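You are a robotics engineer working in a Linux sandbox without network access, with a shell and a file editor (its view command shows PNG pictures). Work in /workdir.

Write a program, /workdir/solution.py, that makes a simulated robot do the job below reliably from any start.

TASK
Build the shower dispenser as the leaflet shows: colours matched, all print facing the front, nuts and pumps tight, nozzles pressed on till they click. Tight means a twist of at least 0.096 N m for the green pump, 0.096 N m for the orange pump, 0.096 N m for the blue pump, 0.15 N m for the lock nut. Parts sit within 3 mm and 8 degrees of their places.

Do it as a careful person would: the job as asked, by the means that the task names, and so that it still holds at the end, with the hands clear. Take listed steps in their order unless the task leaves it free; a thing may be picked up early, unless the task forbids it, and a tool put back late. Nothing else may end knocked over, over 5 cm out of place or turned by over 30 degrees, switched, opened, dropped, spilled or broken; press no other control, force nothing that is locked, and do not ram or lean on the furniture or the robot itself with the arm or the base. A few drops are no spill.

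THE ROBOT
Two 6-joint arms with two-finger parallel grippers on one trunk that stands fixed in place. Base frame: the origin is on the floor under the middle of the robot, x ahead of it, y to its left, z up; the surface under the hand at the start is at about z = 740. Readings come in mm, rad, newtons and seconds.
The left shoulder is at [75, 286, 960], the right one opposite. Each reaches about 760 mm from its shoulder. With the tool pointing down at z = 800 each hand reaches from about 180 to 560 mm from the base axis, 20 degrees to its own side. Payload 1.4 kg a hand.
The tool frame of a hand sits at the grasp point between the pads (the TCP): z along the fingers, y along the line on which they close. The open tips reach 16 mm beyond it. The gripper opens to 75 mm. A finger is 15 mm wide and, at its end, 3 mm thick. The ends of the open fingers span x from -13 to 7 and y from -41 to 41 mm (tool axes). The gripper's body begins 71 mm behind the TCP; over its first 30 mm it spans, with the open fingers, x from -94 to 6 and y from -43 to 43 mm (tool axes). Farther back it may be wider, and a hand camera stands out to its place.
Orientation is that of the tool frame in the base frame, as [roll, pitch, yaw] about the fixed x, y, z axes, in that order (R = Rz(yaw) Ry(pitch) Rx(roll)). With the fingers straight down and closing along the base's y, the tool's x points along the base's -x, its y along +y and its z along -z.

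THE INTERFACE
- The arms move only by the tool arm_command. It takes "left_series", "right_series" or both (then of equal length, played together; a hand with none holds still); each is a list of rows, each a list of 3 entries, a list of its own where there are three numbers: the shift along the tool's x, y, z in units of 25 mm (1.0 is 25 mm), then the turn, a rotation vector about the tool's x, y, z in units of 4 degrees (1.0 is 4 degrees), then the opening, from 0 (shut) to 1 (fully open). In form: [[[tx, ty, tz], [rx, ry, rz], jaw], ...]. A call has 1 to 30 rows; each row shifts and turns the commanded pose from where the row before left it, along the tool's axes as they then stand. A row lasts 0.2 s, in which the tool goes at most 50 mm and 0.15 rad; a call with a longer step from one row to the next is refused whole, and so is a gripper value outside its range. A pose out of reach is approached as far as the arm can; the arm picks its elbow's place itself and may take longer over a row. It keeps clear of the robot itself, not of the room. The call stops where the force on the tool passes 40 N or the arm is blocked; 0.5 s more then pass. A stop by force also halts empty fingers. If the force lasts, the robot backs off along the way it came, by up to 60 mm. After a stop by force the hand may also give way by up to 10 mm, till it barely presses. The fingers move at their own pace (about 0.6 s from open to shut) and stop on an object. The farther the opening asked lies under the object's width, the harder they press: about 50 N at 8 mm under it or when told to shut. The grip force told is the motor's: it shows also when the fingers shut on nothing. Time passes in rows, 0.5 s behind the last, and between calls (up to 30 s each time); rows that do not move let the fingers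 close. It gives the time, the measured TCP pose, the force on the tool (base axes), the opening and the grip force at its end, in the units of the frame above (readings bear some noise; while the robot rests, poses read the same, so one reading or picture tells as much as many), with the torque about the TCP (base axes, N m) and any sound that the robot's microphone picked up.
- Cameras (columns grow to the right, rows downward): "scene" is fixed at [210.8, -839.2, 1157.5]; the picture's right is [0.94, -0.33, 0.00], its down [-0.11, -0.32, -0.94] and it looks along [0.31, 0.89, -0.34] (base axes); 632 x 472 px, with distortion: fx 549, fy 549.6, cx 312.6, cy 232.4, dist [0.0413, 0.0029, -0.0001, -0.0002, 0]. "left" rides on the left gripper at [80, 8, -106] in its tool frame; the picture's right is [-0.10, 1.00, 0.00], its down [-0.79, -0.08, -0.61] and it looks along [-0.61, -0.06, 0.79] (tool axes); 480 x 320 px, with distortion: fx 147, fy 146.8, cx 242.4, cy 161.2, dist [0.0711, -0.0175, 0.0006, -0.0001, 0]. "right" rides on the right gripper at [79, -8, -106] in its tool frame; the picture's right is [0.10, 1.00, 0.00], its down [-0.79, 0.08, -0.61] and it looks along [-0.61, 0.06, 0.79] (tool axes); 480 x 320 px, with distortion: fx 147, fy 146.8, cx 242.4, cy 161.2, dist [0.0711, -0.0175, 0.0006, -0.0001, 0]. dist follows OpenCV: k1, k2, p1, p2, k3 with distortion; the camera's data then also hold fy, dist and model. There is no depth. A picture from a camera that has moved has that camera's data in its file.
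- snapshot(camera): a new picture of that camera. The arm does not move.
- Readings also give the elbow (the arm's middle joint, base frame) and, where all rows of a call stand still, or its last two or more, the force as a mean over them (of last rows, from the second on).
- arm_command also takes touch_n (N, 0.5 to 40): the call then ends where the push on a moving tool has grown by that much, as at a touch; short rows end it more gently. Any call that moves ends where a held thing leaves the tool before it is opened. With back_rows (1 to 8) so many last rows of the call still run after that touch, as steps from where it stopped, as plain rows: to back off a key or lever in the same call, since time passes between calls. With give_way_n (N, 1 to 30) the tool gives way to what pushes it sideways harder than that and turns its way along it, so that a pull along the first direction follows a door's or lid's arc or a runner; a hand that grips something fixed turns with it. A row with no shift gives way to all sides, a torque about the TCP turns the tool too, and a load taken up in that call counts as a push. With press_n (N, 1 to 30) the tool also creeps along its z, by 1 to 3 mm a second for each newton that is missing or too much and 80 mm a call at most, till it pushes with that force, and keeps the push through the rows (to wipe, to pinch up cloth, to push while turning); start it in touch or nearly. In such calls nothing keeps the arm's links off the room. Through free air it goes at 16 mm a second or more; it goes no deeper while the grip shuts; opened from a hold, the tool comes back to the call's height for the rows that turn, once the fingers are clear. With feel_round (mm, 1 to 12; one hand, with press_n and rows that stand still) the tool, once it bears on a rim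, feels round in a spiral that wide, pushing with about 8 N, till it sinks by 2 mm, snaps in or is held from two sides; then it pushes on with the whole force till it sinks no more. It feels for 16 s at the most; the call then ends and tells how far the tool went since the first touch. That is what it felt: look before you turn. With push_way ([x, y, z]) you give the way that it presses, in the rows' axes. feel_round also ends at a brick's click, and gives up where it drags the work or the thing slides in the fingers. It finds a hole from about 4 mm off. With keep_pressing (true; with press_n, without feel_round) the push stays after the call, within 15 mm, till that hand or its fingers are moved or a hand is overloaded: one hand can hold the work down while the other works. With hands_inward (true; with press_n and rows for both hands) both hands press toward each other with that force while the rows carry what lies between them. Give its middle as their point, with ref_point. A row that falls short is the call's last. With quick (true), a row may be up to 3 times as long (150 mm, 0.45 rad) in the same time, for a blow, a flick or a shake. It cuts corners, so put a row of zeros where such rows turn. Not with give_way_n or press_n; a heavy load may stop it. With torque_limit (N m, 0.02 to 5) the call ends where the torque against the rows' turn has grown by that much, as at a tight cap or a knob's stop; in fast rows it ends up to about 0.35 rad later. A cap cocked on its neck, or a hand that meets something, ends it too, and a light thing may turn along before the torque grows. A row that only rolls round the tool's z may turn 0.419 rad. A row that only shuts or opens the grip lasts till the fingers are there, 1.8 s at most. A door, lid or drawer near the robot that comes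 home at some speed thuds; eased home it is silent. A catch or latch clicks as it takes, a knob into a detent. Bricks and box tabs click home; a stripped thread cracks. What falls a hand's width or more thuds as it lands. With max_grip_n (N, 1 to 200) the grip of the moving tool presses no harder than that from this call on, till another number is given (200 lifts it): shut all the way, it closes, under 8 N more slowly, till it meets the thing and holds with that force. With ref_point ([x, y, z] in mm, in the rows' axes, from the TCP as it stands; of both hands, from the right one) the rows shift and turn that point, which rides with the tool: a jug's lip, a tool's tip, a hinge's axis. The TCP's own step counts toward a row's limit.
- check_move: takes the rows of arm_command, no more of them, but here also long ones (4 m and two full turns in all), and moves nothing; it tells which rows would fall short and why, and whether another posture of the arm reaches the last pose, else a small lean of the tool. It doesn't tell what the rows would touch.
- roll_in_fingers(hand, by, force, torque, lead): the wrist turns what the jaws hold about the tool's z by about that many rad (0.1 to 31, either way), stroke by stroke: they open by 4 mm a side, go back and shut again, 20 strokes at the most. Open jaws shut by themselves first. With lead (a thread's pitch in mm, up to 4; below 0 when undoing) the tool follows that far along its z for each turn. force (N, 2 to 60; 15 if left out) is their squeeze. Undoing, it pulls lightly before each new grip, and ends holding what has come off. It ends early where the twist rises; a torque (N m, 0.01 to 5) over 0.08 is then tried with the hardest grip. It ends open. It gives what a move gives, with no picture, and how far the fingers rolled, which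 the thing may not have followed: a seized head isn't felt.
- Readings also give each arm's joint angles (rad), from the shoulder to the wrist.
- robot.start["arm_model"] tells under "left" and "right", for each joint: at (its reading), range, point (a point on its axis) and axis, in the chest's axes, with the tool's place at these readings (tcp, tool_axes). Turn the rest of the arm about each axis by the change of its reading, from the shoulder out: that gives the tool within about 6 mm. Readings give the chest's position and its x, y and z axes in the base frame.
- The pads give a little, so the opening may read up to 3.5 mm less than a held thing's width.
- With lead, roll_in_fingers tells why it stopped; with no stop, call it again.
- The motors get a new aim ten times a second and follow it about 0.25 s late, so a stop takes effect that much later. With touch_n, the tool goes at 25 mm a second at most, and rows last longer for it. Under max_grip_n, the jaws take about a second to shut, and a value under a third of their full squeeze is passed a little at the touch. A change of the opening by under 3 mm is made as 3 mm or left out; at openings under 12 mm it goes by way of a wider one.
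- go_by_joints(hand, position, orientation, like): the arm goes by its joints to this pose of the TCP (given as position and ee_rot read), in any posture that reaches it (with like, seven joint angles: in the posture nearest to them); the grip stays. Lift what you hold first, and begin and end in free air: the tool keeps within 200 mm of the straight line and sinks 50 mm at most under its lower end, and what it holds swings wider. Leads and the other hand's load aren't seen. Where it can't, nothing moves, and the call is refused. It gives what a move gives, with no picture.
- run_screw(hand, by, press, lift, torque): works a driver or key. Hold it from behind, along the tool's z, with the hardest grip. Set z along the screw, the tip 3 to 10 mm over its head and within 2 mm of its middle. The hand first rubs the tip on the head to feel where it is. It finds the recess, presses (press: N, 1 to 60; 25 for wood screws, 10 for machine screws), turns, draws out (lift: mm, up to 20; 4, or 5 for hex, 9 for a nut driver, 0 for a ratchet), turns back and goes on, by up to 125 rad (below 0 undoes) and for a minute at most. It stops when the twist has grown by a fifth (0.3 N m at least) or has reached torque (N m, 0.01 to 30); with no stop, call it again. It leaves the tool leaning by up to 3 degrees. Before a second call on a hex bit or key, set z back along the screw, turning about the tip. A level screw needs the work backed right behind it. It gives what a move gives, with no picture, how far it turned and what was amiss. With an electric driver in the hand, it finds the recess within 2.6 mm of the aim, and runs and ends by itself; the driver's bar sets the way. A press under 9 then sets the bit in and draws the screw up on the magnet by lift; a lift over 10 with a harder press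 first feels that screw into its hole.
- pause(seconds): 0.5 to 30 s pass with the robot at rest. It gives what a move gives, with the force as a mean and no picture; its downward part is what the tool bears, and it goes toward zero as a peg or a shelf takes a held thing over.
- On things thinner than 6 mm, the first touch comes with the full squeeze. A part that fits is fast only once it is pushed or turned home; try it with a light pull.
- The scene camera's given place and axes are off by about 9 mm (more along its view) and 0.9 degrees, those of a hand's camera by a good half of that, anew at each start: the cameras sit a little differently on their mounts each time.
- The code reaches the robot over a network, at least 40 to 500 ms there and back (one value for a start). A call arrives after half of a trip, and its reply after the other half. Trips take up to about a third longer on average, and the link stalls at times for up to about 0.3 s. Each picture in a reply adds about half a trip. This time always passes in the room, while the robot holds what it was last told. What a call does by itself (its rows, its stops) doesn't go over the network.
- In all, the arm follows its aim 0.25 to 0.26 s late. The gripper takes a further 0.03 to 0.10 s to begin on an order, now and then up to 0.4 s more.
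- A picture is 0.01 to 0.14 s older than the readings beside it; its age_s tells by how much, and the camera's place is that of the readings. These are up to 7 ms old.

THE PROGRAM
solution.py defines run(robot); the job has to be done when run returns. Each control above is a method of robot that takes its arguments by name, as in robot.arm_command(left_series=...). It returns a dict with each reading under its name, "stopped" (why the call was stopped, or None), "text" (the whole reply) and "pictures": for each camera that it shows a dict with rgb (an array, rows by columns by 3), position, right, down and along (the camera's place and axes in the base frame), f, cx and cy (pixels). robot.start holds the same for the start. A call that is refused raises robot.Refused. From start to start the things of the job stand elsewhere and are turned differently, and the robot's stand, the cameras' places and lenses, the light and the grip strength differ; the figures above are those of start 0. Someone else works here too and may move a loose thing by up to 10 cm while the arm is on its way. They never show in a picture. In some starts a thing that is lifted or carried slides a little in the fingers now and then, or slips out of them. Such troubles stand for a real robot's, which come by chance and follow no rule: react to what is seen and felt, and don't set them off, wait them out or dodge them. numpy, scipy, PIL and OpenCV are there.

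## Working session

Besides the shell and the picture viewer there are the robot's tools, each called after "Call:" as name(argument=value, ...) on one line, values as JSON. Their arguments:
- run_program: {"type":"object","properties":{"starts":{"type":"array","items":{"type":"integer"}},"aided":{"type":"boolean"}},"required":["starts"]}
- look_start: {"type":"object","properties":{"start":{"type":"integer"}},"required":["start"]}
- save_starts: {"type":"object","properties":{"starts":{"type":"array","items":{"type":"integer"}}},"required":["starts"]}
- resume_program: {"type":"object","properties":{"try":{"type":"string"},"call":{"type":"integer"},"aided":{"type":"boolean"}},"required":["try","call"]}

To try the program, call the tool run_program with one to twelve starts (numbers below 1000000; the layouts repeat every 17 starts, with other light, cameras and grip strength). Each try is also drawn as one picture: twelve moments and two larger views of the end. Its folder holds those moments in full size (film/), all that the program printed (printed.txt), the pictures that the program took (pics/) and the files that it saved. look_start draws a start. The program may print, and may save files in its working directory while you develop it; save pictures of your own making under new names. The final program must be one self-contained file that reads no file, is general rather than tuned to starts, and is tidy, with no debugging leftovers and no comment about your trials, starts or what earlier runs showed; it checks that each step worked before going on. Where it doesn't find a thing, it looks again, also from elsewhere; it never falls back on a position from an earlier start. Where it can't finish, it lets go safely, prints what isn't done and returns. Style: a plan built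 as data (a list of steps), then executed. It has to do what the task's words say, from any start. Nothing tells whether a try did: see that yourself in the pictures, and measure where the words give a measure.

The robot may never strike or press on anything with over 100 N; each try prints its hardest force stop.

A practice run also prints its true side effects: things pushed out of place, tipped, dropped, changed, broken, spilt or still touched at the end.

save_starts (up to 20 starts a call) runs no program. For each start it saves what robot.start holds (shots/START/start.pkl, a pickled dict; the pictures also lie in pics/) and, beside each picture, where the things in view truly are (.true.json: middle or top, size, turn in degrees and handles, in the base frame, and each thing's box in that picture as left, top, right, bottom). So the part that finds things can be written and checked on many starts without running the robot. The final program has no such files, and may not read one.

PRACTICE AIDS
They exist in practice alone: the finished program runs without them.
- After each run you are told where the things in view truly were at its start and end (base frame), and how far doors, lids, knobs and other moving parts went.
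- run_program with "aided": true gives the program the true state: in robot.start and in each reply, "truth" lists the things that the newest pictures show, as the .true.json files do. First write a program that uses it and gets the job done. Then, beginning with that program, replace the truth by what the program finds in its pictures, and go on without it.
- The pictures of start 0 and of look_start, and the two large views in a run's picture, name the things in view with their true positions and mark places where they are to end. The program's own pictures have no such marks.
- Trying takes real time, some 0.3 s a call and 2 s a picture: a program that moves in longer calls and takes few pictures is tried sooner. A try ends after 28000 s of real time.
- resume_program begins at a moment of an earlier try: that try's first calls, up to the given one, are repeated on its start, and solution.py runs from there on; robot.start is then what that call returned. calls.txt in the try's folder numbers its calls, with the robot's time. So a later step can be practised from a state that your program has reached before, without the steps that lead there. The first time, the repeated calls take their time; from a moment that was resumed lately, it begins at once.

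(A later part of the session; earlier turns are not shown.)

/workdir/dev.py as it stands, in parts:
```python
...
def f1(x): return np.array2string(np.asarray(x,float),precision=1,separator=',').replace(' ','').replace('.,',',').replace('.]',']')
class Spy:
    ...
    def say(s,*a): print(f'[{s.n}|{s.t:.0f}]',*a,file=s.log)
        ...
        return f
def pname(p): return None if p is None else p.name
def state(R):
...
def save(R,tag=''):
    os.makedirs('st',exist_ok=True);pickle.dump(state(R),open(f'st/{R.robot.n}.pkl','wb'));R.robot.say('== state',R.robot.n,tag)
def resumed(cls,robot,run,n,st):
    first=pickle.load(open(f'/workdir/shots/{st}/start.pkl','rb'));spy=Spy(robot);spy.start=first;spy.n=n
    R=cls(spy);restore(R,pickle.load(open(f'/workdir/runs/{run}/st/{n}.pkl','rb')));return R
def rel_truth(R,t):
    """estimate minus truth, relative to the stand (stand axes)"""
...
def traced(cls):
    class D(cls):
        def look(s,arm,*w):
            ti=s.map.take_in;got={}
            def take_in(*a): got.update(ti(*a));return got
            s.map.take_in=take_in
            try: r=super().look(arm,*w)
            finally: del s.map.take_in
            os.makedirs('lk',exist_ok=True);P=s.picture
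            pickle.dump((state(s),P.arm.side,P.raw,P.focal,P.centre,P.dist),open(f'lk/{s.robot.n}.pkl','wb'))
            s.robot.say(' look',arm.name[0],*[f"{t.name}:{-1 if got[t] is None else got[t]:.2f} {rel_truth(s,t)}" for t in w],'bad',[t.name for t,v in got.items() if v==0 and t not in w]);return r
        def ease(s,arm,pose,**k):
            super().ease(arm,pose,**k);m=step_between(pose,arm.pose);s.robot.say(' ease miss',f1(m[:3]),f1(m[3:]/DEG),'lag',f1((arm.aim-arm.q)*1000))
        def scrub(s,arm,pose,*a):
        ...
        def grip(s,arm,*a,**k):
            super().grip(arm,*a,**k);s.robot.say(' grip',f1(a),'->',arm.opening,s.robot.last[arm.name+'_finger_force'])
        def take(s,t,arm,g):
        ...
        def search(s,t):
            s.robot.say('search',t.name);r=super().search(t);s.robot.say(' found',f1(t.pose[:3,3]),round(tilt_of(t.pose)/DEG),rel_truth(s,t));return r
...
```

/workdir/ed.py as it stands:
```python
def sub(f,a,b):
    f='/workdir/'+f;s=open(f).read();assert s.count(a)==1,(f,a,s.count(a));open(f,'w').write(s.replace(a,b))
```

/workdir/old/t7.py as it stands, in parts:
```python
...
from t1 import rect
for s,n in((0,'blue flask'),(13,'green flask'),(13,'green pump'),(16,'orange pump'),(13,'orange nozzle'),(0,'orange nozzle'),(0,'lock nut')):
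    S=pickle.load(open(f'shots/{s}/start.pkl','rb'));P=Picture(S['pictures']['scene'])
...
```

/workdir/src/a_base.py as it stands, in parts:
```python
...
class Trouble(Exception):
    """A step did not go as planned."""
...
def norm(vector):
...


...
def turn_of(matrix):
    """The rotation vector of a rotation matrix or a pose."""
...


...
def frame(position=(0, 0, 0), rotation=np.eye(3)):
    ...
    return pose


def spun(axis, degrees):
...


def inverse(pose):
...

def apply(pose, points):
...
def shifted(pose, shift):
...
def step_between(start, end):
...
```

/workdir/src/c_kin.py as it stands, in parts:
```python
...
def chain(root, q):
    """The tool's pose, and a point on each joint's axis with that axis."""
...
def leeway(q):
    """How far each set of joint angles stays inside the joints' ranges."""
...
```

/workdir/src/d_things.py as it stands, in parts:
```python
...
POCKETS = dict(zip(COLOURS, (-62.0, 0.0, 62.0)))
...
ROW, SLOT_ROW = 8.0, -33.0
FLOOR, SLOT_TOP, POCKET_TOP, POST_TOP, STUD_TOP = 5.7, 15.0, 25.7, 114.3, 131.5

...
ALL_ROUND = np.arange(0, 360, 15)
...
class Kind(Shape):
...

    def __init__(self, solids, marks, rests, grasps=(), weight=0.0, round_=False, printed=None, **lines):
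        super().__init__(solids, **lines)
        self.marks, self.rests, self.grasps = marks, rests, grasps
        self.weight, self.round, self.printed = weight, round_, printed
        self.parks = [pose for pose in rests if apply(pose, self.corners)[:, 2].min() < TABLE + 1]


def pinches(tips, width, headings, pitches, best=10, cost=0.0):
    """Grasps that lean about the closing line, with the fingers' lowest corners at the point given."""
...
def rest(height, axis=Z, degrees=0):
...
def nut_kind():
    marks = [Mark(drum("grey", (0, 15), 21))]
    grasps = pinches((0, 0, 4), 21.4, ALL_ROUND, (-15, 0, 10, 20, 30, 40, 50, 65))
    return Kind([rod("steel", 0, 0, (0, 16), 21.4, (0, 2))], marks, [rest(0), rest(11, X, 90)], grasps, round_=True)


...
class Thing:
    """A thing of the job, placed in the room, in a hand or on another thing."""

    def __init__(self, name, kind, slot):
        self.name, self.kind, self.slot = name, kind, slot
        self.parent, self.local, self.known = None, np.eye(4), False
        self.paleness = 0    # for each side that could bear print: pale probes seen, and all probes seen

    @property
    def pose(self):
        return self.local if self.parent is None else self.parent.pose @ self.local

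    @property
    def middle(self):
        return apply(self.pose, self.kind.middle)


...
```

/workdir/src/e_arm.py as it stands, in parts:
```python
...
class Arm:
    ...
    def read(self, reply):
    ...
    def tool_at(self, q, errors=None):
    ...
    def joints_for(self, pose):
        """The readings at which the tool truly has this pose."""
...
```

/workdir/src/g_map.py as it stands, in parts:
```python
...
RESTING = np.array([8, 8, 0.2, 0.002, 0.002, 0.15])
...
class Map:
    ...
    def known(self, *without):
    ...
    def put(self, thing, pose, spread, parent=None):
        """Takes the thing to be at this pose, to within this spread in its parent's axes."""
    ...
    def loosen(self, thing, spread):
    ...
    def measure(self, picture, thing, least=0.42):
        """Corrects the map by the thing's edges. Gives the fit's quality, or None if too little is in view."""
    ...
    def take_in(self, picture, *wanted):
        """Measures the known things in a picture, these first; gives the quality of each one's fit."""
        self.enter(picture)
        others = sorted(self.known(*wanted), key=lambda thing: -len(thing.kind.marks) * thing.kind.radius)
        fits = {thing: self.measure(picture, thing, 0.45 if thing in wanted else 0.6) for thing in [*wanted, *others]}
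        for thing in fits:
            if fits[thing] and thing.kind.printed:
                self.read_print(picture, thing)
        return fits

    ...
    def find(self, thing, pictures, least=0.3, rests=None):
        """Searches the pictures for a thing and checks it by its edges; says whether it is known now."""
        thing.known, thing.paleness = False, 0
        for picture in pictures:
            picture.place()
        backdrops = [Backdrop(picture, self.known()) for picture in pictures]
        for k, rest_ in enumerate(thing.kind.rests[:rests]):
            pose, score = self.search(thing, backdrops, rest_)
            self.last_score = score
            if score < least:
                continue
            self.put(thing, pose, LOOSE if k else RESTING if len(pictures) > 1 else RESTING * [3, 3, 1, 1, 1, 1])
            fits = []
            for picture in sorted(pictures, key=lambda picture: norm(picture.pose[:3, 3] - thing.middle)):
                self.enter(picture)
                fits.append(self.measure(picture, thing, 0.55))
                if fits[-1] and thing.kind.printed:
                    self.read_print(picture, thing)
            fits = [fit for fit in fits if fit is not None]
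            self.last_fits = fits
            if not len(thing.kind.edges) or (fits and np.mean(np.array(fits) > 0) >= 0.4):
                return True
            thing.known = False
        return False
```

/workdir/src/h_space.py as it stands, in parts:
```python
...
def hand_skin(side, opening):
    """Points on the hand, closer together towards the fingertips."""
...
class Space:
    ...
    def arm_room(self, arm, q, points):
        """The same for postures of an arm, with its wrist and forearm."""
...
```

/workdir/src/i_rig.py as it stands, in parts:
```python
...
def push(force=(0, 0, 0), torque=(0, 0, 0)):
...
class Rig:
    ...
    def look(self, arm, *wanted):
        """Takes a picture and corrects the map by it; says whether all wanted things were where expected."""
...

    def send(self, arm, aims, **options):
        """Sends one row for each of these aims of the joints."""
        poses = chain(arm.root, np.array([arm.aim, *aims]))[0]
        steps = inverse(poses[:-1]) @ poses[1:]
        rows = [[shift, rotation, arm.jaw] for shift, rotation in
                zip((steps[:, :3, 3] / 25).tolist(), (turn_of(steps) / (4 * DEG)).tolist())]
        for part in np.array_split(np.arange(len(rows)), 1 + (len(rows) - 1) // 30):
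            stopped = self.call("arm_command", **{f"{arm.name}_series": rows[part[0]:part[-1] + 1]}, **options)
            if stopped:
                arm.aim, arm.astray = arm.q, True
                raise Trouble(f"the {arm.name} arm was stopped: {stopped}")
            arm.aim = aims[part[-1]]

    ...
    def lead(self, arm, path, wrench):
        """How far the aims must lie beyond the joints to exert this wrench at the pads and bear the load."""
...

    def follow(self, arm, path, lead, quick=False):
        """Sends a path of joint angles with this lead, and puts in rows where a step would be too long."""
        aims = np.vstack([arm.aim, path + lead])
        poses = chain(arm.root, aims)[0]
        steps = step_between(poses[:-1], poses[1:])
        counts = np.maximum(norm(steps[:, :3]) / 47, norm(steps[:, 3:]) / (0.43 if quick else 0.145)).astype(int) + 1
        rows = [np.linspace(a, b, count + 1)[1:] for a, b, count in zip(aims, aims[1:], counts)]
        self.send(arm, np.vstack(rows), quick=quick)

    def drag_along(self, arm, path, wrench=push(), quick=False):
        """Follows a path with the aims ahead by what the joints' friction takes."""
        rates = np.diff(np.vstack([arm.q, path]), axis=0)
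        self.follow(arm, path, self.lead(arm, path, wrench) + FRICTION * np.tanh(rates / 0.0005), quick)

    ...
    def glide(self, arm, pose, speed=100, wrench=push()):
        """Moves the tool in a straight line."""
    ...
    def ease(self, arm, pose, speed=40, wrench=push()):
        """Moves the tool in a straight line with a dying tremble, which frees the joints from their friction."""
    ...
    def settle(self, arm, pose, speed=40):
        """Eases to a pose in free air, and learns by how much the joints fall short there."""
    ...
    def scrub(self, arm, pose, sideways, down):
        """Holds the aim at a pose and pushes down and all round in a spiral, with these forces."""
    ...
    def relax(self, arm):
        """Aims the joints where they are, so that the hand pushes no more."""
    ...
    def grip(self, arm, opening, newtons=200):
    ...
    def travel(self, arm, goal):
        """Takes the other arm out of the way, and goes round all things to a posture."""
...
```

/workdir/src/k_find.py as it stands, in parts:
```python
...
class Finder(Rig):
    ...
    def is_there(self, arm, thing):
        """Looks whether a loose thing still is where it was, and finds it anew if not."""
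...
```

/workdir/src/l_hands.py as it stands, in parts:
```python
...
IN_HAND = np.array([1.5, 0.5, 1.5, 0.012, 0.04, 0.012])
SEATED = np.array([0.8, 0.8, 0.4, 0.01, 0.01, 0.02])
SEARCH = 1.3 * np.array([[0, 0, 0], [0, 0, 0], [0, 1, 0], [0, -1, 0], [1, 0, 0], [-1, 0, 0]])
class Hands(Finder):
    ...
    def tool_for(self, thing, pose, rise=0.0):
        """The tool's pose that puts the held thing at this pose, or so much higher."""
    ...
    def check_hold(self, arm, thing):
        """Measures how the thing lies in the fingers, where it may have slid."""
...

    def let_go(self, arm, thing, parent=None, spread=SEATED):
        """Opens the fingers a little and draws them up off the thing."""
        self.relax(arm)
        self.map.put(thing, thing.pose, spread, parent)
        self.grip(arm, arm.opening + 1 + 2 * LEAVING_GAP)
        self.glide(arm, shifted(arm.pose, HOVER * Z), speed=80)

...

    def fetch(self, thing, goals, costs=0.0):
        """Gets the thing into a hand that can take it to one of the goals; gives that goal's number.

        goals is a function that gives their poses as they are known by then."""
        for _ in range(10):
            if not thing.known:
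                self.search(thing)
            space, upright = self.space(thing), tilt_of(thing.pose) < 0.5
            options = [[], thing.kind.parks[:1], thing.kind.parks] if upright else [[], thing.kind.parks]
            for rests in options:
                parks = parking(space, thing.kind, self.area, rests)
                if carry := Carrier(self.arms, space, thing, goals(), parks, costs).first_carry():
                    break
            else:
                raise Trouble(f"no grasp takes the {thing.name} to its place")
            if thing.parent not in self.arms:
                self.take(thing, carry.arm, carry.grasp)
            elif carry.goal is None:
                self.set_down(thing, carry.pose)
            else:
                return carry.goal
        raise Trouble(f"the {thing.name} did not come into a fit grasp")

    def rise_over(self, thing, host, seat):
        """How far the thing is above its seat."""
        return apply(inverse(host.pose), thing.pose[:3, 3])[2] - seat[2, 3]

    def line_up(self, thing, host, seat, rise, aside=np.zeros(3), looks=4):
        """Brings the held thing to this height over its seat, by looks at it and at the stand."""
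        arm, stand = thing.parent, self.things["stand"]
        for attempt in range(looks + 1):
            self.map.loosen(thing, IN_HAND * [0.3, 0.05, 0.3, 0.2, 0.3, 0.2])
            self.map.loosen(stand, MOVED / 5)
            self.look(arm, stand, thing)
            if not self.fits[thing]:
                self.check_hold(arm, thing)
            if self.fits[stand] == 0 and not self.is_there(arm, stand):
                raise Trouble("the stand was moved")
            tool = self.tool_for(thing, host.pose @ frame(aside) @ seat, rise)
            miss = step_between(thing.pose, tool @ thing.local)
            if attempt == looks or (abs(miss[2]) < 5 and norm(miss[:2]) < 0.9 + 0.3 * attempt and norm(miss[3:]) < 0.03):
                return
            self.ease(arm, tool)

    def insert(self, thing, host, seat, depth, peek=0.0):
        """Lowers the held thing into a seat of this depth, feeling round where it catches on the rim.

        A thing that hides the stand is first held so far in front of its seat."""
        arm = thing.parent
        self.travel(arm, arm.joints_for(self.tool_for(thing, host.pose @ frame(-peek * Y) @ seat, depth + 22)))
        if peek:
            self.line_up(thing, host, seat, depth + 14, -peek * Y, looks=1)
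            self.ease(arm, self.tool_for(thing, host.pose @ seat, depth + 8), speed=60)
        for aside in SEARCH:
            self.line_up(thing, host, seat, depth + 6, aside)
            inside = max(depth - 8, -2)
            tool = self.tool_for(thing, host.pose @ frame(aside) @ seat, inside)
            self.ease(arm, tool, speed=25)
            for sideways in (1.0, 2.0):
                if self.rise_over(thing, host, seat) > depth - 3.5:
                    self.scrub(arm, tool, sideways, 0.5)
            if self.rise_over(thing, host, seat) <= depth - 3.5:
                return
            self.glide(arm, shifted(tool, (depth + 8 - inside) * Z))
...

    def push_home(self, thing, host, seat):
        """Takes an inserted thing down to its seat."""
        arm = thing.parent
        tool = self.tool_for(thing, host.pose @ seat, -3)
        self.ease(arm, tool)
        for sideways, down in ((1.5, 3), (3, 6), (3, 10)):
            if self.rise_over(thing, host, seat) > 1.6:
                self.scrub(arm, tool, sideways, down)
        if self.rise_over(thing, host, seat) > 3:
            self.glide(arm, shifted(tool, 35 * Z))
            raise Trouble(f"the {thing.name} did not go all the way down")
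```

```bash
cd /workdir; cut -c1-200 runs/017_start16/log.txt | grep -v 'state\|grip .27'
```

```text
[191|385]  grip [0,6] -> 21.4 6.4
[192|389] stroke lag [-0.4,-1.7,7.4,2.2,-9.5,-1.8] [-0.03 -0.01  0.05] 21.1 5.8
[195|393]  look r first nut:0.00 true[105.8,7.5,129]y-68t0 err[0.2,0.7,-0.2] bad ['bar']
[196|395]  grip [0,6] -> 21.4 6.5
[197|399] stroke lag [-0.4,-6,9.8,-1.3,-8.3,-0] [-0.04  0.06  0.07] 21.4 6.4
[200|403]  look r first nut:0.00 true[105.8,7.5,128]y61t0 err[0.2,0.7,0.9] bad ['bar']
[201|406]  grip [0,6] -> 21.6 6.9
[202|409] stroke lag [1.4,-3.6,3.5,4.6,-5.4,-4] [-0.03  0.    0.09] 21.4 6.1
[205|414]  look r first nut:0.00 true[105.8,7.5,127]y-23t0 err[0.2,0.7,1.9] bad ['bar']
[206|415]  grip [0,6] -> 21.4 4.5
[207|419] stroke lag [0.4,-2.2,1,7.9,-2.1,-3] [-0.04 -0.06  0.05] 21.6 4.7
[210|423]  look r first nut:0.00 true[105.8,7.5,127]y-23t0 err[0.2,0.7,1.9] bad ['bar']
[211|425]  grip [0,9] -> 21.1 10.7
[212|427] stroke lag [-8.1,16.1,-7.7,7.8,4.7,-10.1] [0.   0.02 0.09] 21.4 8.0
[215|430]  look r first nut:0.00 true[105.7,8.5,127]y-24t0 err[0.2,-0.4,1.9] bad ['bar']
[216|432]  grip [0,12] -> 21.1 13.4
[217|434] stroke lag [-6.6,12.2,-3.8,4,1.8,-8.5] [-0.03  0.01  0.05] 21.4 7.9
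[220|436]  look r first nut:0.00 true[105.7,8.5,127]y-25t0 err[0.2,-0.4,1.9] bad []
[221|438]  grip [0,18] -> 21.1 15.4
[222|440] stroke lag [-5.1,14.7,-7.3,6.1,0.2,-16.2] [ 0.01 -0.12  0.12] 21.1 14.9
[225|442]  look r first nut:0.51 true[105.7,8.5,127]y-25t0 err[0.1,-0.3,1] bad ['bar']
[226|444]  grip [0,26] -> 21.0 24.9
[227|446] stroke lag [-8.2,15.8,-4.2,0.7,4.6,-21.1] [-0.01  0.02  0.23] 21.0 25.5
[230|449]  look r first nut:0.49 true[105.7,8.5,127]y-28t0 err[0.1,-0.4,0.6] bad ['orange flask']
[231|450]  grip [0,200] -> 20.8 52.1
[232|453] stroke lag [-11.7,14,-2.2,-0.9,3.3,-32.8] [-0.06 -0.14  0.37] 20.6 51.4
[235|455]  look r first nut:0.00 true[105.8,7.5,127]y-36t0 err[0,0.6,0.6] bad []
```

```bash
cd /workdir; python3 - <<'EOF'
from ed import sub
sub('src/d_things.py','5.7, 15.0, 25.7, 114.3, 131.5','5.6, 15.0, 25.4, 113.6, 131.2')
sub('src/d_things.py','''round_=False, printed=None, **lines):''','''round_=False, printed=None, least=0.45, **lines):''')
sub('src/d_things.py','''self.weight, self.round, self.printed = weight, round_, printed''','''self.weight, self.round, self.printed, self.least = weight, round_, printed, least''')
sub('src/d_things.py','''[rest(0), rest(11, X, 90)], grasps, round_=True)''','''[rest(0), rest(11, X, 90)], grasps,
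                round_=True, least=0.3)''')
sub('src/g_map.py','''self.measure(picture, thing, 0.45 if thing in wanted else 0.6)''','''self.measure(picture, thing, thing.kind.least if thing in wanted else 0.6)''')
sub('src/g_map.py','''self.measure(picture, thing, 0.55))''','''self.measure(picture, thing, thing.kind.least + 0.1))''')
sub('src/i_rig.py','''    def send(self, arm, aims, **options):
        """Sends one row for each of these aims of the joints."""
        poses = chain(arm.root, np.array([arm.aim, *aims]))[0]
        steps = inverse(poses[:-1]) @ poses[1:]
        rows = [[shift, rotation, arm.jaw] for shift, rotation in
                zip((steps[:, :3, 3] / 25).tolist(), (turn_of(steps) / (4 * DEG)).tolist())]
''','''    def send(self, arm, aims, jaws=None, **options):
        """Sends one row for each of these aims of the joints."""
        poses = chain(arm.root, np.array([arm.aim, *aims]))[0]
        steps = inverse(poses[:-1]) @ poses[1:]
        rows = list(map(list, zip((steps[:, :3, 3] / 25).round(9).tolist(), (turn_of(steps) / 4 / DEG).round(9).tolist(),
                                  jaws or [arm.jaw] * len(steps))))
''')
sub('src/i_rig.py','''    def follow(self, arm, path, lead, quick=False):''','''    def follow(self, arm, path, lead):''')
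sub('src/i_rig.py','''        counts = np.maximum(norm(steps[:, :3]) / 47, norm(steps[:, 3:]) / (0.43 if quick else 0.145)).astype(int) + 1
        rows = [np.linspace(a, b, count + 1)[1:] for a, b, count in zip(aims, aims[1:], counts)]
        self.send(arm, np.vstack(rows), quick=quick)''','''        counts = np.maximum(norm(steps[:, :3]) / 47, norm(steps[:, 3:]) / 0.145).astype(int) + 1
        self.send(arm, np.vstack([np.linspace(a, b, n + 1)[1:] for a, b, n in zip(aims, aims[1:], counts)]))''')
sub('src/i_rig.py','''    def drag_along(self, arm, path, wrench=push(), quick=False):''','''    def drag_along(self, arm, path, wrench=push()):''')
sub('src/i_rig.py','''FRICTION * np.tanh(rates / 0.0005), quick)''','''FRICTION * np.tanh(rates / 0.0005))''')
s=open('src/l_hands.py').read()
a=s.index('    def let_go');b=s.index('    def fetch');c=s.index('    def rise_over')
s=s[:a]+'''    def let_go(self, arm, thing, pose, spread, parent=None, rise=HOVER):
        """Opens the fingers a little and draws them up off the thing, which should then have this pose."""
        self.relax(arm)
        self.map.put(thing, pose, spread, parent)
        self.grip(arm, arm.opening + 1 + 2 * LEAVING_GAP)
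        if rise:
            self.glide(arm, shifted(arm.pose, rise * Z), speed=80)

    def set_down(self, thing, pose):
        """Sets the held thing on the table."""
        arm = thing.parent
        self.travel(arm, arm.joints_for(self.tool_for(thing, pose, 25)))
        self.check_hold(arm, thing)
        self.ease(arm, self.tool_for(thing, pose, -2.5), speed=35)
        self.let_go(arm, thing, pose, RESTING * [0.4, 0.4, 1, 1, 1, 0.4])
        self.is_there(arm, thing)

'''+s[b:c]+'''    def rise_over(self, thing, host, seat):
        """How far the thing is above its seat."""
        return apply(inverse(host.pose), thing.pose[:3, 3])[2] - seat[2, 3]

    def built(self):
        """The stand and the parts on it."""
        stand = self.things["stand"]
        return [thing for thing in self.map.known() if thing.base is stand]

    def look_at_work(self, arm, *wanted):
        """Looks at the stand with its parts, and at other things; says whether the stand is where it was."""
        built = self.built()
        self.map.loosen(built[0], MOVED / 5)
        self.look(arm, *built, *wanted)
        return any(self.fits[thing] for thing in built)

    def line_up(self, thing, host, seat, rise, moves=3):
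        """Brings the held thing to this height over its seat, by looks at it and at the stand."""
        arm = thing.parent
        for attempt in range(moves + 1):
            self.map.loosen(thing, IN_HAND * [0.3, 0.05, 0.3, 0.2, 0.3, 0.2])
            self.look_at_work(arm, thing)
            if not self.fits[thing]:
                self.check_hold(arm, thing)
            tool = self.tool_for(thing, host.pose @ seat, rise)
            miss = step_between(thing.pose, tool @ thing.local) * [1, 1, 0.2, 30, 30, 30]
            if attempt == moves or max(norm(miss[:3]), norm(miss[3:])) < 0.9 + 0.3 * attempt:
                return
            self.settle(arm, tool)

    def approach(self, thing, host, seat, rise):
        """Carries the held thing to this height over a seat, and makes sure that the stand is still there."""
        arm = thing.parent
        self.travel(arm, arm.joints_for(self.tool_for(thing, host.pose @ seat, rise)))
        self.map.loosen(thing, IN_HAND * [0.3, 0.05, 0.3, 0.2, 0.3, 0.2])
        if not self.look_at_work(arm, thing):
            self.search(self.things["stand"])
            raise Trouble("the stand was moved")
        if not self.fits[thing]:
            self.check_hold(arm, thing)

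    def insert(self, thing, host, seat, depth):
        """Lowers the held thing past a rim at this height over its seat, feeling round where it catches."""
        arm, inside = thing.parent, max(depth - 8, -3)
        passed = depth - min(3.5, depth / 2)
        self.settle(arm, self.tool_for(thing, host.pose @ seat, depth + 6), speed=70)
        for aside in SEARCH:
            self.line_up(thing, host, frame(aside) @ seat, depth + 6)
            tool = self.tool_for(thing, host.pose @ frame(aside) @ seat, inside)
            self.ease(arm, tool, speed=25)
            for sideways in (1.0, 2.0):
                if self.rise_over(thing, host, seat) > passed:
                    self.scrub(arm, tool, sideways, 0.5)
            if self.rise_over(thing, host, seat) <= passed:
                return
            self.glide(arm, shifted(tool, (depth + 8 - inside) * Z))
        raise Trouble(f"the {thing.name} did not go in")

'''+s[s.index('    def push_home'):]
open('src/l_hands.py','w').write(s)
sub('src/l_hands.py','''SEATED = np.array([0.8, 0.8, 0.4, 0.01, 0.01, 0.02])''','''SEATED = np.array([0.5, 0.5, 0.4, 0.005, 0.005, 0.008])''')
sub('src/d_things.py','''    @property
    def middle(self):''','''    @property
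    def base(self):
        """The thing that it stands on in the end, or itself."""
        return self.parent.base if isinstance(self.parent, Thing) else self

    @property
    def middle(self):''')
sub('dev.py',"""*[f"{t.name}:{-1 if got[t] is None else got[t]:.2f} {rel_truth(s,t)}" for t in w]""","""*[f"{short(t)}:{-1 if got[t] is None else got[t]:.2f}".replace('0.','.')+(' '+rel_truth(s,t) if t is w[-1] else '') for t in w if got[t] is not None or t is w[-1]]""")
sub('dev.py',"'bad',[t.name for t,v in got.items() if v==0 and t not in w])","'bad',*[short(t) for t,v in got.items() if v==0 and t not in w])")
sub('dev.py',"def pname(p)","def short(t): return t.name[0]+t.name.split()[-1][:3] if ' ' in t.name else t.name\ndef pname(p)")
EOF
cat > src/m_work.py <<'EOF'


# ---------------------------------------------------------------- screwing

Winding = namedtuple("Winding", "arm pitch heading arc")
STROKE_GAP, STROKE_PACE = 3.0, 22.0     # mm on each side, and degrees for each row


class Screwer(Hands):
    """Turns nuts and pumps tight, stroke by stroke."""

    @staticmethod
    def grasps_round(axis, width, headings, pitch):
        return axis @ np.array([grasp.pose for grasp in pinches((0, 0, 0), width, headings, [pitch])])

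    def winding(self, axis, width):
        """The arm, lean and first heading that allow the longest clockwise stroke about an axis."""
        space, headings, choices = self.space(), np.arange(0, -360, -7.5), []
        for arm, pitch in itertools.product(self.arms, (0, 10, 20, 30, 40)):
            q = arm.joints_for(self.grasps_round(axis, width, headings, pitch))
            free = leeway(q) > 0.06
            free[free] = space.arm_room(arm, q[free], hand_skin(arm.side, round(width + 2 * STROKE_GAP))) >= 1
            runs = np.array([np.argmin(np.r_[np.roll(free, -k), False]) for k in range(len(free))])
            choices.append(Winding(arm, pitch, headings[runs.argmax()], 7.5 * (runs.max() - 1)))
        best = max(choices, key=lambda choice: choice.arc - 1.5 * choice.pitch)
        if best.arc < 45:
            raise Trouble("no hand can turn there")
        return best

    def stroke(self, axis, width, winding, back, arc, newtons):
        """Opens, turns back by so much, grips and turns on; gives the twist in N m at the end."""
        arm, pitch, heading, _ = winding
        returning = np.linspace(back, 0, 2 + int(back / STROKE_PACE))
        turning = np.r_[np.linspace(0, arc - 10, 2 + int(arc / STROKE_PACE)), arc - 3, arc]
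        aims = []
        for turns, wrench in ((returning, push()), (turning, push(-2 * Z))):
            path = arm.joints_for(self.grasps_round(axis, width, heading - turns, pitch))
            aims.append(path[1:] + self.lead(arm, path[1:], wrench) + FRICTION * np.tanh(np.diff(path, axis=0) / 0.0005))
        arm.jaw, open_ = 0.0, (width + 2 * STROKE_GAP) / 75
        self.send(arm, [arm.aim, *aims[0], aims[0][-1], *aims[1]], [open_] * (1 + len(aims[0])) + [0.0] * (1 + len(aims[1])),
                  quick=True, max_grip_n=newtons)
        return STIFFNESS[5] * (arm.q - arm.aim)[5], arm.wrench[5]


# ---------------------------------------------------------------- the job

class Fitter(Screwer):
    """The steps of the job."""
EOF
cat > solution.py <<'EOF'
import sys; sys.path.insert(0,'/workdir')
from dev import *
def run(robot):
    R=resumed(traced(Fitter),robot,'017_start16',235,16);say=R.robot.say;T=R.things;stand=T['stand']
    try:
        for c in COLOURS: R.map.put(T[c+' flask'],stand.pose@frame((POCKETS[c],ROW,FLOOR)),SEATED,stand)
        R.map.put(T['bar'],stand.pose@frame((0,ROW,POST_TOP)),SEATED,stand);R.map.put(T['first nut'],stand.pose@frame((106,ROW,119.6)),SEATED,stand)
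        R.grip(R.arms[1],40);R.glide(R.arms[1],shifted(R.arms[1].pose,40*Z))
        pump,flask=T['orange pump'],T['orange flask']
        seats=frame((0,0,27))@spun(Z,ALL_ROUND)
        seat=seats[R.fetch(pump,lambda:flask.pose@seats)];arm=pump.parent;save(R)
        R.approach(pump,flask,seat,103+16);R.insert(pump,flask,seat,103);save(R)
        R.settle(arm,R.tool_for(pump,flask.pose@seat,11),speed=70);R.line_up(pump,flask,seat,11);save(R)
        tool=R.tool_for(pump,flask.pose@seat,-6)
        R.ease(arm,tool,speed=25);R.look_at_work(arm,pump)
        R.scrub(arm,tool,1.5,3);R.look_at_work(arm,pump);save(R,'pump on')
        R.let_go(arm,pump,flask.pose@frame((0,0,27+R.rise_over(pump,flask,seat))),SEATED,flask);R.look_at_work(arm,pump)
        axis=stand.pose@frame((0,ROW,125));w=R.winding(axis,31.8);arm=w.arm;say(arm.name,w[1:])
        first=R.grasps_round(axis,31.8,[w.heading],w.pitch)[0]
        arm.jaw=48/75;R.travel(arm,arm.joints_for(shifted(first,45*Z)));R.look_at_work(arm,pump)
        axis=flask.pose@frame((0,0,125-FLOOR));R.ease(arm,R.grasps_round(axis,31.8,[w.heading],w.pitch)[0]);save(R)
        back=0
        for k in range(7):
            tw=R.stroke(axis,31.8,w,back,w.arc,14);back=w.arc;say('twist',np.round(tw,2),f1((arm.aim-arm.q)*1000),arm.opening,R.robot.last[arm.name+'_finger_force'])
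            R.map.loosen(pump,[0,0,1.5,0,0,0]);R.look_at_work(arm,pump);save(R)
    except Exception: traceback.print_exc()
EOF
```

```text
(no output)
```

Call:
resume_program(try="017_start16", call=235, aided=true)

```text
start 16: the program ran to its end; ended at 474 s after 10 calls; force stops 0; side effects: hk pump orange is still touched; picture: runs/018_start16/film.png
truly, at the start (base frame, mm): dispenser stand middle [371.0, -42.0, 806.0], turned -93.0 degrees; green flask middle [240.0, 227.0, 805.0], turned -165.0 degrees; green nameplate middle [350.0, 155.0, 758.0], turned -90.0 degrees; orange flask middle [549.0, 60.0, 805.0], turned 164.0 degrees; orange nameplate middle [350.0, 305.0, 758.0], turned -90.0 degrees; blue flask middle [452.0, 330.0, 805.0], turned -28.0 degrees; blue nameplate middle [350.0, 230.0, 758.0], turned -90.0 degrees; lock bar middle [275.0, -50.0, 753.0], turned -90.0 degrees; green pump middle [505.0, -375.0, 817.0], turned -90.0 degrees; green nozzle middle [438.0, -222.0, 749.0], turned -97.0 degrees; orange pump middle [505.0, -265.0, 817.0], turned -90.0 degrees; orange nozzle middle [314.0, -314.0, 749.0], turned -55.0 degrees; blue pump middle [505.0, -320.0, 817.0], turned -90.0 degrees; blue nozzle middle [522.0, -179.0, 749.0], turned 88.0 degrees; lock nut middle [236.0, -226.0, 748.0], turned -110.0 degrees; lock nut middle [319.0, -231.0, 748.0], turned -125.0 degrees
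truly, at the end (base frame, mm): dispenser stand middle [371.0, -42.0, 806.0], turned -93.0 degrees; green flask middle [382.0, 19.0, 811.0], turned -93.0 degrees; green nameplate middle [350.0, 155.0, 758.0], turned -90.0 degrees; orange flask middle [379.0, -43.0, 811.0], turned -93.0 degrees; orange nameplate middle [350.0, 305.0, 758.0], turned -90.0 degrees; blue flask middle [376.0, -105.0, 811.0], turned -93.0 degrees; blue nameplate middle [350.0, 230.0, 758.0], turned -90.0 degrees; lock bar middle [379.0, -43.0, 856.0], turned -93.0 degrees; green pump middle [505.0, -375.0, 817.0], turned -90.0 degrees; green nozzle middle [438.0, -222.0, 749.0], turned -97.0 degrees; orange pump middle [379.0, -44.0, 956.0], turned -49.0 degrees; orange nozzle middle [314.0, -314.0, 749.0], turned -55.0 degrees; blue pump middle [505.0, -320.0, 817.0], turned -90.0 degrees; blue nozzle middle [522.0, -179.0, 749.0], turned 88.0 degrees; lock nut middle [373.0, -148.0, 867.0], turned -129.0 degrees; lock nut middle [319.0, -231.0, 748.0], turned -125.0 degrees
Traceback (most recent call last):
  File "solution.py", line 12, in run
    R.approach(pump,flask,seat,103+16);R.insert(pump,flask,seat,103);save(R)
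                                       ~~~~~~~~^^^^^^^^^^^^^^^^^^^^^
  File "/workdir/dev.py", line 65, in insert
    s.robot.say('insert',t.name);return super().insert(t,*a,**k)
                                        ~~~~~~~~~~~~~~^^^^^^^^^^
  File "/workdir/src/l_hands.py", line 135, in insert
    self.settle(arm, self.tool_for(thing, host.pose @ seat, depth + 6), speed=70)
    ~~~~~~~~~~~^^^^^^^^^^^^^^^^^^^^^^^^^^^^^^^^^^^^^^^^^^^^^^^^^^^^^^^^^^^^^^^^^^
  File "/workdir/src/i_rig.py", line 113, in settle
    self.ease(arm, pose, speed)
    ~~~~~~~~~^^^^^^^^^^^^^^^^^^
TypeError: traced.<locals>.D.ease() takes 3 positional arguments but 4 were given
```

```bash
cd /workdir; cut -c1-200 runs/018_start16/log.txt | grep -v 'state\|grip .27'
```

```text
[236|457]  grip [40] -> 39.7 0.1
[237|458] take orange pump right [501.9,-267.2,750.1] head 2 pitch 30 w 31.8
[239|464]  look r opum:.82 true[215.7,145.5,77]y3t0 err[1.1,0.8,2] bad
[240|468]  ease miss [-0.1,-0.4,2.3] [0.1,-0.2,-0.2] lag [0.8,6.2,-0.2,-2.6,1,3.1]
[241|469]  grip [0] -> 31.0 52.1
[243|471]  look r opum:.77 true[216.8,143.5,191]y3t0 err[-0.1,-0.7,2.6] bad
[245|474]  look r stand:.90 bar:.85 gfla:.62 ofla:.68 bfla:.90 opum:.85 true[1.6,8.1,216]y44t1 err[0.3,-1,1.3] bad bnoz
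[245|474] insert orange pump
```

```bash
cd /workdir; python3 - <<'EOF'
from ed import sub
sub('dev.py','''def ease(s,arm,pose,**k):
            super().ease(arm,pose,**k)''','''def ease(s,arm,pose,*a,**k):
            super().ease(arm,pose,*a,**k)''')
EOF
```

```text
(no output)
```

Call:
resume_program(try="017_start16", call=235, aided=true)

```text
start 16: the program ran to its end; ended at 562 s after 46 calls; force stops 0; side effects: hk pump orange is still touched; picture: runs/019_start16/film.png
truly, at the start (base frame, mm): dispenser stand middle [371.0, -42.0, 806.0], turned -93.0 degrees; green flask middle [240.0, 227.0, 805.0], turned -165.0 degrees; green nameplate middle [350.0, 155.0, 758.0], turned -90.0 degrees; orange flask middle [549.0, 60.0, 805.0], turned 164.0 degrees; orange nameplate middle [350.0, 305.0, 758.0], turned -90.0 degrees; blue flask middle [452.0, 330.0, 805.0], turned -28.0 degrees; blue nameplate middle [350.0, 230.0, 758.0], turned -90.0 degrees; lock bar middle [275.0, -50.0, 753.0], turned -90.0 degrees; green pump middle [505.0, -375.0, 817.0], turned -90.0 degrees; green nozzle middle [438.0, -222.0, 749.0], turned -97.0 degrees; orange pump middle [505.0, -265.0, 817.0], turned -90.0 degrees; orange nozzle middle [314.0, -314.0, 749.0], turned -55.0 degrees; blue pump middle [505.0, -320.0, 817.0], turned -90.0 degrees; blue nozzle middle [522.0, -179.0, 749.0], turned 88.0 degrees; lock nut middle [236.0, -226.0, 748.0], turned -110.0 degrees; lock nut middle [319.0, -231.0, 748.0], turned -125.0 degrees
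truly, at the end (base frame, mm): dispenser stand middle [371.0, -42.0, 806.0], turned -93.0 degrees; green flask middle [382.0, 19.0, 811.0], turned -93.0 degrees; green nameplate middle [350.0, 155.0, 758.0], turned -90.0 degrees; orange flask middle [378.0, -43.0, 811.0], turned -95.0 degrees; orange nameplate middle [350.0, 305.0, 758.0], turned -90.0 degrees; blue flask middle [376.0, -105.0, 811.0], turned -93.0 degrees; blue nameplate middle [350.0, 230.0, 758.0], turned -90.0 degrees; lock bar middle [379.0, -43.0, 856.0], turned -93.0 degrees; green pump middle [505.0, -375.0, 817.0], turned -90.0 degrees; green nozzle middle [438.0, -222.0, 749.0], turned -97.0 degrees; orange pump middle [378.0, -43.0, 831.0], turned -50.0 degrees; orange nozzle middle [314.0, -314.0, 749.0], turned -55.0 degrees; blue pump middle [505.0, -320.0, 817.0], turned -90.0 degrees; blue nozzle middle [522.0, -179.0, 749.0], turned 88.0 degrees; lock nut middle [373.0, -148.0, 867.0], turned -129.0 degrees; lock nut middle [319.0, -231.0, 748.0], turned -125.0 degrees
```

```bash
cd /workdir; cut -c1-200 runs/019_start16/log.txt | grep -v 'state\|grip .27' | tail -n +8
```

```text
[245|474] insert orange pump
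[246|477]  ease miss [-0.6,-1.3,-1.6] [-0.1,0.3,-0.5] lag [1.8,0,-4.6,-0.9,1.9,7.3]
[247|477]  look r stand:.90 bar:.87 gfla:.62 ofla:.74 bfla:.91 opum:.80 true[-0.4,7,206]y44t1 err[0.2,-0.5,1] bad bnoz
[248|480]  ease miss [-0.7,0.2,-0.9] [-0.1,0.2,-0.1] lag [-0.7,-1.4,-3.6,-1.9,2.9,7.8]
[249|480]  look r stand:.89 bar:.87 gfla:.65 ofla:.71 bfla:.91 opum:.79 true[-1.4,7.9,206]y44t1 err[0.7,-1.1,1.7] bad bnoz
[250|483]  ease miss [0.1,0.6,-0.1] [-0.1,0,0.2] lag [-0.9,-3.3,-0.4,-2.5,1.3,2.7]
[251|486]  ease miss [0.3,0.7,3.2] [0.1,-0.4,0] lag [-2.6,5.2,0.7,-4.9,6.4,5.7]
[252|486]  look r stand:.86 bar:.74 fnut:.52 gfla:.53 ofla:.70 bfla:.70 opum:.82 true[-2.5,8.9,113]y45t0 err[0.7,0,1.2] bad bnoz
[253|490]  ease miss [-0.7,0.2,-2.6] [-0.2,0.2,0.2] lag [-2.7,-2.7,-3,-1.2,2.8,3]
[254|490]  look r stand:.86 bar:.75 fnut:.49 gfla:.51 ofla:.00 bfla:.68 opum:.80 true[-1.4,6.9,106]y45t1 err[1.1,0,1.4] bad bnoz
[255|493]  ease miss [-0.2,-0.1,-0.3] [0.1,0.1,0.1] lag [-1,0.2,-4.4,0,0.1,2.7]
[256|493]  look r stand:.85 bar:.76 fnut:.57 gfla:.53 ofla:.47 bfla:.68 opum:.83 true[-0.4,8,109]y45t1 err[0.4,0.2,1.2] bad bnoz
[257|496]  ease miss [-0.5,-0.3,4.8] [-0,-0.2,-0.1] lag [-2.9,10.4,3,-15.1,5.2,5.7]
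[258|496]  look r stand:.81 bar:.76 fnut:.31 gfla:.52 ofla:.46 bfla:.70 opum:.83 true[-0.5,9,97]y44t1 err[0.8,-0.3,1.4] bad
[259|500]  scrub (1.5, 3) miss [0.6,-0.7,4.3] [0.1,-0.3,-0.2]
[260|500]  look r stand:.84 bar:.75 fnut:.00 gfla:.48 ofla:.67 bfla:.69 opum:.84 true[-0.5,9,97]y44t1 err[0.5,0.2,1] bad
[262|503]  grip [40] -> 40.0 0.1
[264|504]  look r stand:.91 bar:.81 fnut:.45 gfla:.60 ofla:.00 opum:.96 true[-0.4,8,97]y44t0 err[0.3,-0.6,1.2] bfla:.76 opum:.96 true[-0.4,8,97]y44t0 err[0.3,-0.6,1.2] bad
[264|504] right (0, np.float64(-105.0), np.float64(232.5))
[266|510]  look r stand:.63 bar:.67 fnut:.38 gfla:.80 ofla:.73 opum:.83 true[-0.4,8,97]y44t0 err[-0.3,0.1,0.4] bfla:.90 opum:.83 true[-0.4,8,97]y44t0 err[-0.3,0.1,0.4] bad gnoz
[267|513]  ease miss [0.3,1.4,1.2] [0,-0.2,-0.4] lag [-3.2,-2.2,7.7,-3.1,1.7,9.9]
[268|518] twist [0.07 0.06] [-1.1,-5.5,20.3,-11.4,-8.9,-7.4] 31.4 14.9
[269|518]  look r stand:.97 bar:.79 gfla:.79 ofla:.00 opum:.50 true[0.6,8,95]y173t1 err[-1.2,0.1,1.5] bfla:.00 opum:.50 true[0.6,8,95]y173t1 err[-1.2,0.1,1.5] bad rack gpum bpum onoz
[270|526] twist [0.02 0.04] [0.4,-4.9,6.1,9.3,-5.9,-2.1] 31.0 9.7
[271|526]  look r stand:.97 bar:.78 gfla:.78 ofla:.00 opum:.60 true[-0.4,8,93]y-59t0 err[-0.1,0.1,0.7] bfla:.00 opum:.60 true[-0.4,8,93]y-59t0 err[-0.1,0.1,0.7] bad rack gpum bpum onoz
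[272|532] twist [0.06 0.06] [-0.3,-6.4,9.9,8.8,-4.9,-6.2] 30.7 14.3
[273|532]  look r stand:.96 bar:.81 gfla:.78 ofla:.00 opum:.62 true[-0.4,8,91]y68t1 err[-0.2,0.2,0.8] bfla:.00 opum:.62 true[-0.4,8,91]y68t1 err[-0.2,0.2,0.8] bad rack gpum bpum onoz
[274|540] twist [0.24 0.25] [-4,-11.8,13.5,4.7,-6.3,-24.4] 31.0 12.0
[275|540]  look r stand:.96 bar:.80 gfla:.72 ofla:.00 opum:.00 true[0.6,7,91]y43t0 err[-1.3,1.2,0.6] bfla:.00 opum:.00 true[0.6,7,91]y43t0 err[-1.3,1.2,0.6] bad rack gpum bpum
[276|547] twist [0.2  0.22] [-3.9,-5.9,5.8,14.2,-4.7,-20] 31.0 11.1
[277|547]  look r stand:.94 bar:.82 gfla:.72 ofla:.00 opum:.00 true[0.6,7,91]y43t0 err[-1.3,1.2,0.6] bfla:.00 opum:.00 true[0.6,7,91]y43t0 err[-1.3,1.2,0.6] bad rack gpum bpum
[278|554] twist [0.2  0.19] [-6.2,-8.1,9.1,10.3,-3.2,-20] 31.0 10.4
[279|554]  look r stand:.94 bar:.81 gfla:.71 ofla:.00 opum:.00 true[0.6,7,91]y43t1 err[-1.3,1.2,0.6] bfla:.00 opum:.00 true[0.6,7,91]y43t1 err[-1.3,1.2,0.6] bad rack gpum bpum onoz
[280|561] twist [0.18 0.25] [-8.7,-8.7,9,9.5,-3.6,-17.5] 31.0 10.3
[281|561]  look r stand:.94 bar:.83 gfla:.71 ofla:.00 opum:.00 true[0.6,7,91]y43t0 err[-1.3,1.2,0.6] bfla:.00 opum:.00 true[0.6,7,91]y43t0 err[-1.3,1.2,0.6] bad rack gpum bpum
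```

```bash
cd /workdir; python3 - <<'EOF'
from ed import sub
sub('src/l_hands.py','self.look(arm, *built, *wanted)','self.look(arm, *dict.fromkeys([*built, *wanted]))')
sub('dev.py',"if t is w[-1] else '')","if t is w[-1] or t.parent is arm else '')")
EOF
cat > solution.py <<'EOF'
import sys; sys.path.insert(0,'/workdir')
from dev import *
def run(robot):
    R=resumed(traced(Fitter),robot,'019_start16',281,16);say=R.robot.say;T=R.things;stand=T['stand']
    try:
        pump,flask=T['orange pump'],T['orange flask'];arm=R.arms[1];w=Winding(arm,0,-105,232.5)
        axis=flask.pose@frame((0,0,125-FLOOR));back=w.arc
        for N in (20,30,200):
            tw=R.stroke(axis,31.8,w,back,60,N);back=60;say('twist',np.round(tw,2),f1((arm.aim-arm.q)*1000),arm.opening,R.robot.last[arm.name+'_finger_force'])
            R.look(arm,pump)
        R.let_go(arm,pump,flask.pose@frame((0,0,18.4)),SEATED,flask);R.look_at_work(arm,pump);save(R)
        noz=T['orange nozzle'];seat=frame((0,0,129))
        R.fetch(noz,lambda:pump.pose@seat[None]);arm=noz.parent;save(R)
        R.approach(noz,pump,seat,24);R.settle(arm,R.tool_for(noz,pump.pose@seat,10));R.line_up(noz,pump,seat,10);save(R)
        tool=R.tool_for(noz,pump.pose@seat,-5)
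        R.ease(arm,tool,speed=25);R.look_at_work(arm,noz)
        R.scrub(arm,tool,1.5,1);R.look_at_work(arm,noz);save(R,'on')
        q=arm.joints_for(R.tool_for(noz,pump.pose@seat,R.rise_over(noz,pump,seat)));last=0
        for F in (6,10,14,18,22,26,30):
            path=np.tile(q,(3,1));R.follow(arm,path,R.lead(arm,path,np.outer(np.linspace(last,F,4)[1:],push(-Z))));last=F
            say('press',F,f1(arm.wrench),f1(step_between(arm.tool_at(q),arm.pose)*[1,1,1,57,57,57]));R.look(arm,noz)
            if R.clicked: break
        R.let_go(arm,noz,noz.pose,SEATED,pump);R.look_at_work(arm,noz);save(R)
    except Exception: traceback.print_exc()
EOF
```

```text
(no output)
```

Call:
resume_program(try="019_start16", call=281, aided=true)

```text
start 16: the program ran to its end; ended at 623 s after 43 calls; force stops 0; side effects: none; picture: runs/020_start16/film.png
truly, at the start (base frame, mm): dispenser stand middle [371.0, -42.0, 806.0], turned -93.0 degrees; green flask middle [240.0, 227.0, 805.0], turned -165.0 degrees; green nameplate middle [350.0, 155.0, 758.0], turned -90.0 degrees; orange flask middle [549.0, 60.0, 805.0], turned 164.0 degrees; orange nameplate middle [350.0, 305.0, 758.0], turned -90.0 degrees; blue flask middle [452.0, 330.0, 805.0], turned -28.0 degrees; blue nameplate middle [350.0, 230.0, 758.0], turned -90.0 degrees; lock bar middle [275.0, -50.0, 753.0], turned -90.0 degrees; green pump middle [505.0, -375.0, 817.0], turned -90.0 degrees; green nozzle middle [438.0, -222.0, 749.0], turned -97.0 degrees; orange pump middle [505.0, -265.0, 817.0], turned -90.0 degrees; orange nozzle middle [314.0, -314.0, 749.0], turned -55.0 degrees; blue pump middle [505.0, -320.0, 817.0], turned -90.0 degrees; blue nozzle middle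 [522.0, -179.0, 749.0], turned 88.0 degrees; lock nut middle [236.0, -226.0, 748.0], turned -110.0 degrees; lock nut middle [319.0, -231.0, 748.0], turned -125.0 degrees
truly, at the end (base frame, mm): dispenser stand middle [371.0, -42.0, 806.0], turned -93.0 degrees; green flask middle [382.0, 19.0, 811.0], turned -94.0 degrees; green nameplate middle [350.0, 155.0, 758.0], turned -90.0 degrees; orange flask middle [378.0, -42.0, 811.0], turned -93.0 degrees; orange nameplate middle [350.0, 305.0, 758.0], turned -90.0 degrees; blue flask middle [376.0, -105.0, 811.0], turned -93.0 degrees; blue nameplate middle [350.0, 230.0, 758.0], turned -90.0 degrees; lock bar middle [379.0, -43.0, 856.0], turned -93.0 degrees; green pump middle [505.0, -375.0, 817.0], turned -90.0 degrees; green nozzle middle [438.0, -222.0, 749.0], turned -97.0 degrees; orange pump middle [378.0, -42.0, 831.0], turned -48.0 degrees; orange nozzle middle [366.0, -42.0, 897.0], turned -92.0 degrees; blue pump middle [505.0, -320.0, 817.0], turned -90.0 degrees; blue nozzle middle [522.0, -179.0, 749.0], turned 88.0 degrees; lock nut middle [373.0, -148.0, 867.0], turned -129.0 degrees; lock nut middle [319.0, -231.0, 748.0], turned -125.0 degrees
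```

```bash
cd /workdir; cut -c1-200 runs/020_start16/log.txt | grep -v 'state\|grip .27'
```

```text
[282|567] twist [0.35 0.3 ] [-11.7,11.5,2.9,-2.3,7.4,-35.4] 31.0 19.2
[283|567]  look r opum:.73 true[-0.4,7,91]y43t0 err[-0.3,1.2,0.7] bad stand gfla fnut
[284|571] twist [0.41 0.43] [-14.1,12.8,3.2,-1.1,7.4,-40.9] 31.0 25.9
[285|571]  look r opum:.73 true[-0.4,8,91]y43t0 err[-0.3,0.2,0.9] bad stand gfla ofla fnut
[286|575] twist [0.9  0.88] [-15.7,13.4,-0.1,-7.2,10.7,-89.6] 30.9 51.9
[287|575]  look r opum:.70 true[-1.4,7.9,91]y43t1 err[0.6,0.3,1.2] bad stand gfla ofla fnut
[289|577]  grip [39.9] -> 39.8 0.0
[291|579]  look r stand:.46 bar:.85 fnut:.41 gfla:.61 ofla:.49 opum:.90 bfla:.74 true[62.7,8.3,71]y0t0 err[-0.6,-0.6,0.1] bad
[291|579] take orange nozzle right [319.6,-307.5,740.1] head 49 pitch 10 w 21.2
[293|583]  look r onoz:.86 true[274.6,-42.7,9]y38t0 err[-0,-0.1,0.3] bad gnam
[295|588]  ease miss [1.1,1.3,2.1] [-0,-0.2,0.2] lag [-5.5,7.1,2.8,-5.7,0.8,2.2]
[296|589]  grip [0] -> 20.8 52.1
[298|590]  look r onoz:.57 true[274.6,-42.7,55]y37t0 err[-0.4,-0.3,-0.2] bad gfla ofla
[300|595]  look r stand:.79 bar:.87 fnut:.38 gfla:.74 ofla:.68 opum:.98 bfla:.66 onoz:.59 true[-1.8,-3.1,189]y1t2 err[-0.1,0.1,-0.1] bad onam
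[301|598]  ease miss [-0.5,1.2,0.4] [-0.2,0.1,-0.1] lag [-3.5,-5,9.1,-7.8,2,4.5]
[302|598]  look r stand:.75 bar:.87 fnut:.39 gfla:.72 ofla:.66 opum:.98 bfla:.66 onoz:.58 true[-0.8,-4,171]y1t2 err[0.1,0.2,0.7] bad onam
[303|601]  ease miss [-0.5,0.7,6.7] [0.2,-0.5,0.1] lag [-5.6,8.6,14.4,-16.2,5,3.4]
[304|601]  look r stand:.74 bar:.87 fnut:.43 gfla:.72 ofla:.57 opum:.98 bfla:.64 onoz:.64 true[-0.8,-4,164]y1t2 err[-0.2,0.3,-0.5] bad onam
[305|605]  scrub (1.5, 1) miss [-0,0.4,6.5] [0.2,-0.3,0]
[306|605]  look r stand:.74 bar:.88 fnut:.44 gfla:.70 ofla:.58 opum:.98 bfla:.65 onoz:.67 true[-0.8,-4,163]y1t2 err[-0.2,0.5,0.3] bad onam
[307|607] press 6 [-2.3,-1.7,4.6,0,-0,0] [-0.7,0.3,-0.7,-0.1,-0.1,0.2]
[308|607]  look r onoz:.62 true[-0.7,-5,163]y1t2 err[-0.1,1.4,-0.1] bad ofla fnut
[309|609] press 10 [-1.9,-1.6,7.7,0,-0.1,-0] [-0.5,0.1,-1.8,-0.4,0.2,0.2]
[310|609]  look r onoz:.54 true[-0.7,-5,163]y1t1 err[0,1.5,-0.7] bad fnut
[311|610] press 14 [0.3,1.1,12.8,-0,0,0] [-0.8,-0.3,-3.1,-0.4,0.3,0.2]
[312|610]  look r onoz:.59 true[-0.7,-5,162]y1t1 err[0.1,1.4,-0.8] bad onam fnut
[313|612] press 18 [1.9,0.7,15.6,0,0,0] [-0.8,-0.8,-4.5,-0.7,0.5,0.1]
[314|612]  look r onoz:.52 true[0.3,-5,161]y1t1 err[-0.9,1.4,-0.9] bad onam fnut
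[315|614] !! arm_command None ['heard: snap']
[315|614] press 22 [1.5,2.2,18.5,-0.1,0.1,0] [-1.8,-1.1,-8.7,-0.9,0.8,0]
[316|614]  look r onoz:.52 true[0.3,-5,157]y1t1 err[-0.2,0.9,-0.5] bad ofla onam fnut
[317|616] press 26 [1.6,1.3,21.6,-0,0.1,0] [-2.3,-2.1,-10.5,-1.1,1,0]
[318|616]  look r onoz:.54 true[0.3,-5,157]y1t1 err[-0.1,0.7,-1.3] bad gfla ofla bfla opum onam fnut
[319|618] press 30 [0,0.4,24.5,0,0,-0] [-4,-2.5,-12,-1.4,1.5,0.2]
[320|618]  look r onoz:.68 true[0.3,-6,157]y1t0 err[0.5,0.2,-2.8] bad stand gfla ofla bfla bar rack gpum opum bnoz gnam onam bnam fnut
[322|621]  grip [29.8] -> 29.8 0.0
[324|623]  look r stand:.82 bar:.86 fnut:.47 gfla:.74 ofla:.82 opum:.99 onoz:.00 bfla:.69 true[62.7,8.3,71]y0t0 err[-0.5,-0.8,0.2] bad onam
```

```bash
cd /workdir; cat runs/012_start13/solution.py; cut -c1-220 runs/012_start13/printed.txt | tail -30; ls runs/012_start13; echo; cut -c1-220 runs/011_start13/printed.txt | tail -14
```

```text
import sys; sys.path.insert(0,'/workdir')
from dev import *
def run(robot):
    R=Rig(Spy(robot));rec=[];a=R.arms[1]
    def go(tag,aims):
        R.send(a,aims);j=np.array(R.robot.last['right_joint angles']);q=a.q;R.look(a);rec.append((tag,a.aim,q,j,R.picture))
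    R.rebase(a)
    R.drive(a,[a.joints_for(aimed((400,-150,950),10,25,0))])
    for i in range(2): go('still',[a.aim])
    for i in range(10): go('j5',[a.aim+.001*np.eye(6)[4]*(-1)**i])
    for i in range(4): go('j5x8',[a.aim+.001*np.eye(6)[4]*(k%2) for k in range(1,9)])
    for i in range(8): go('j2',[a.aim+.004*np.eye(6)[1]])
    pickle.dump(rec,open('rec.pkl','wb'))
calls.txt
film
film.png
pics
printed.txt
rec.pkl
solution.py
```

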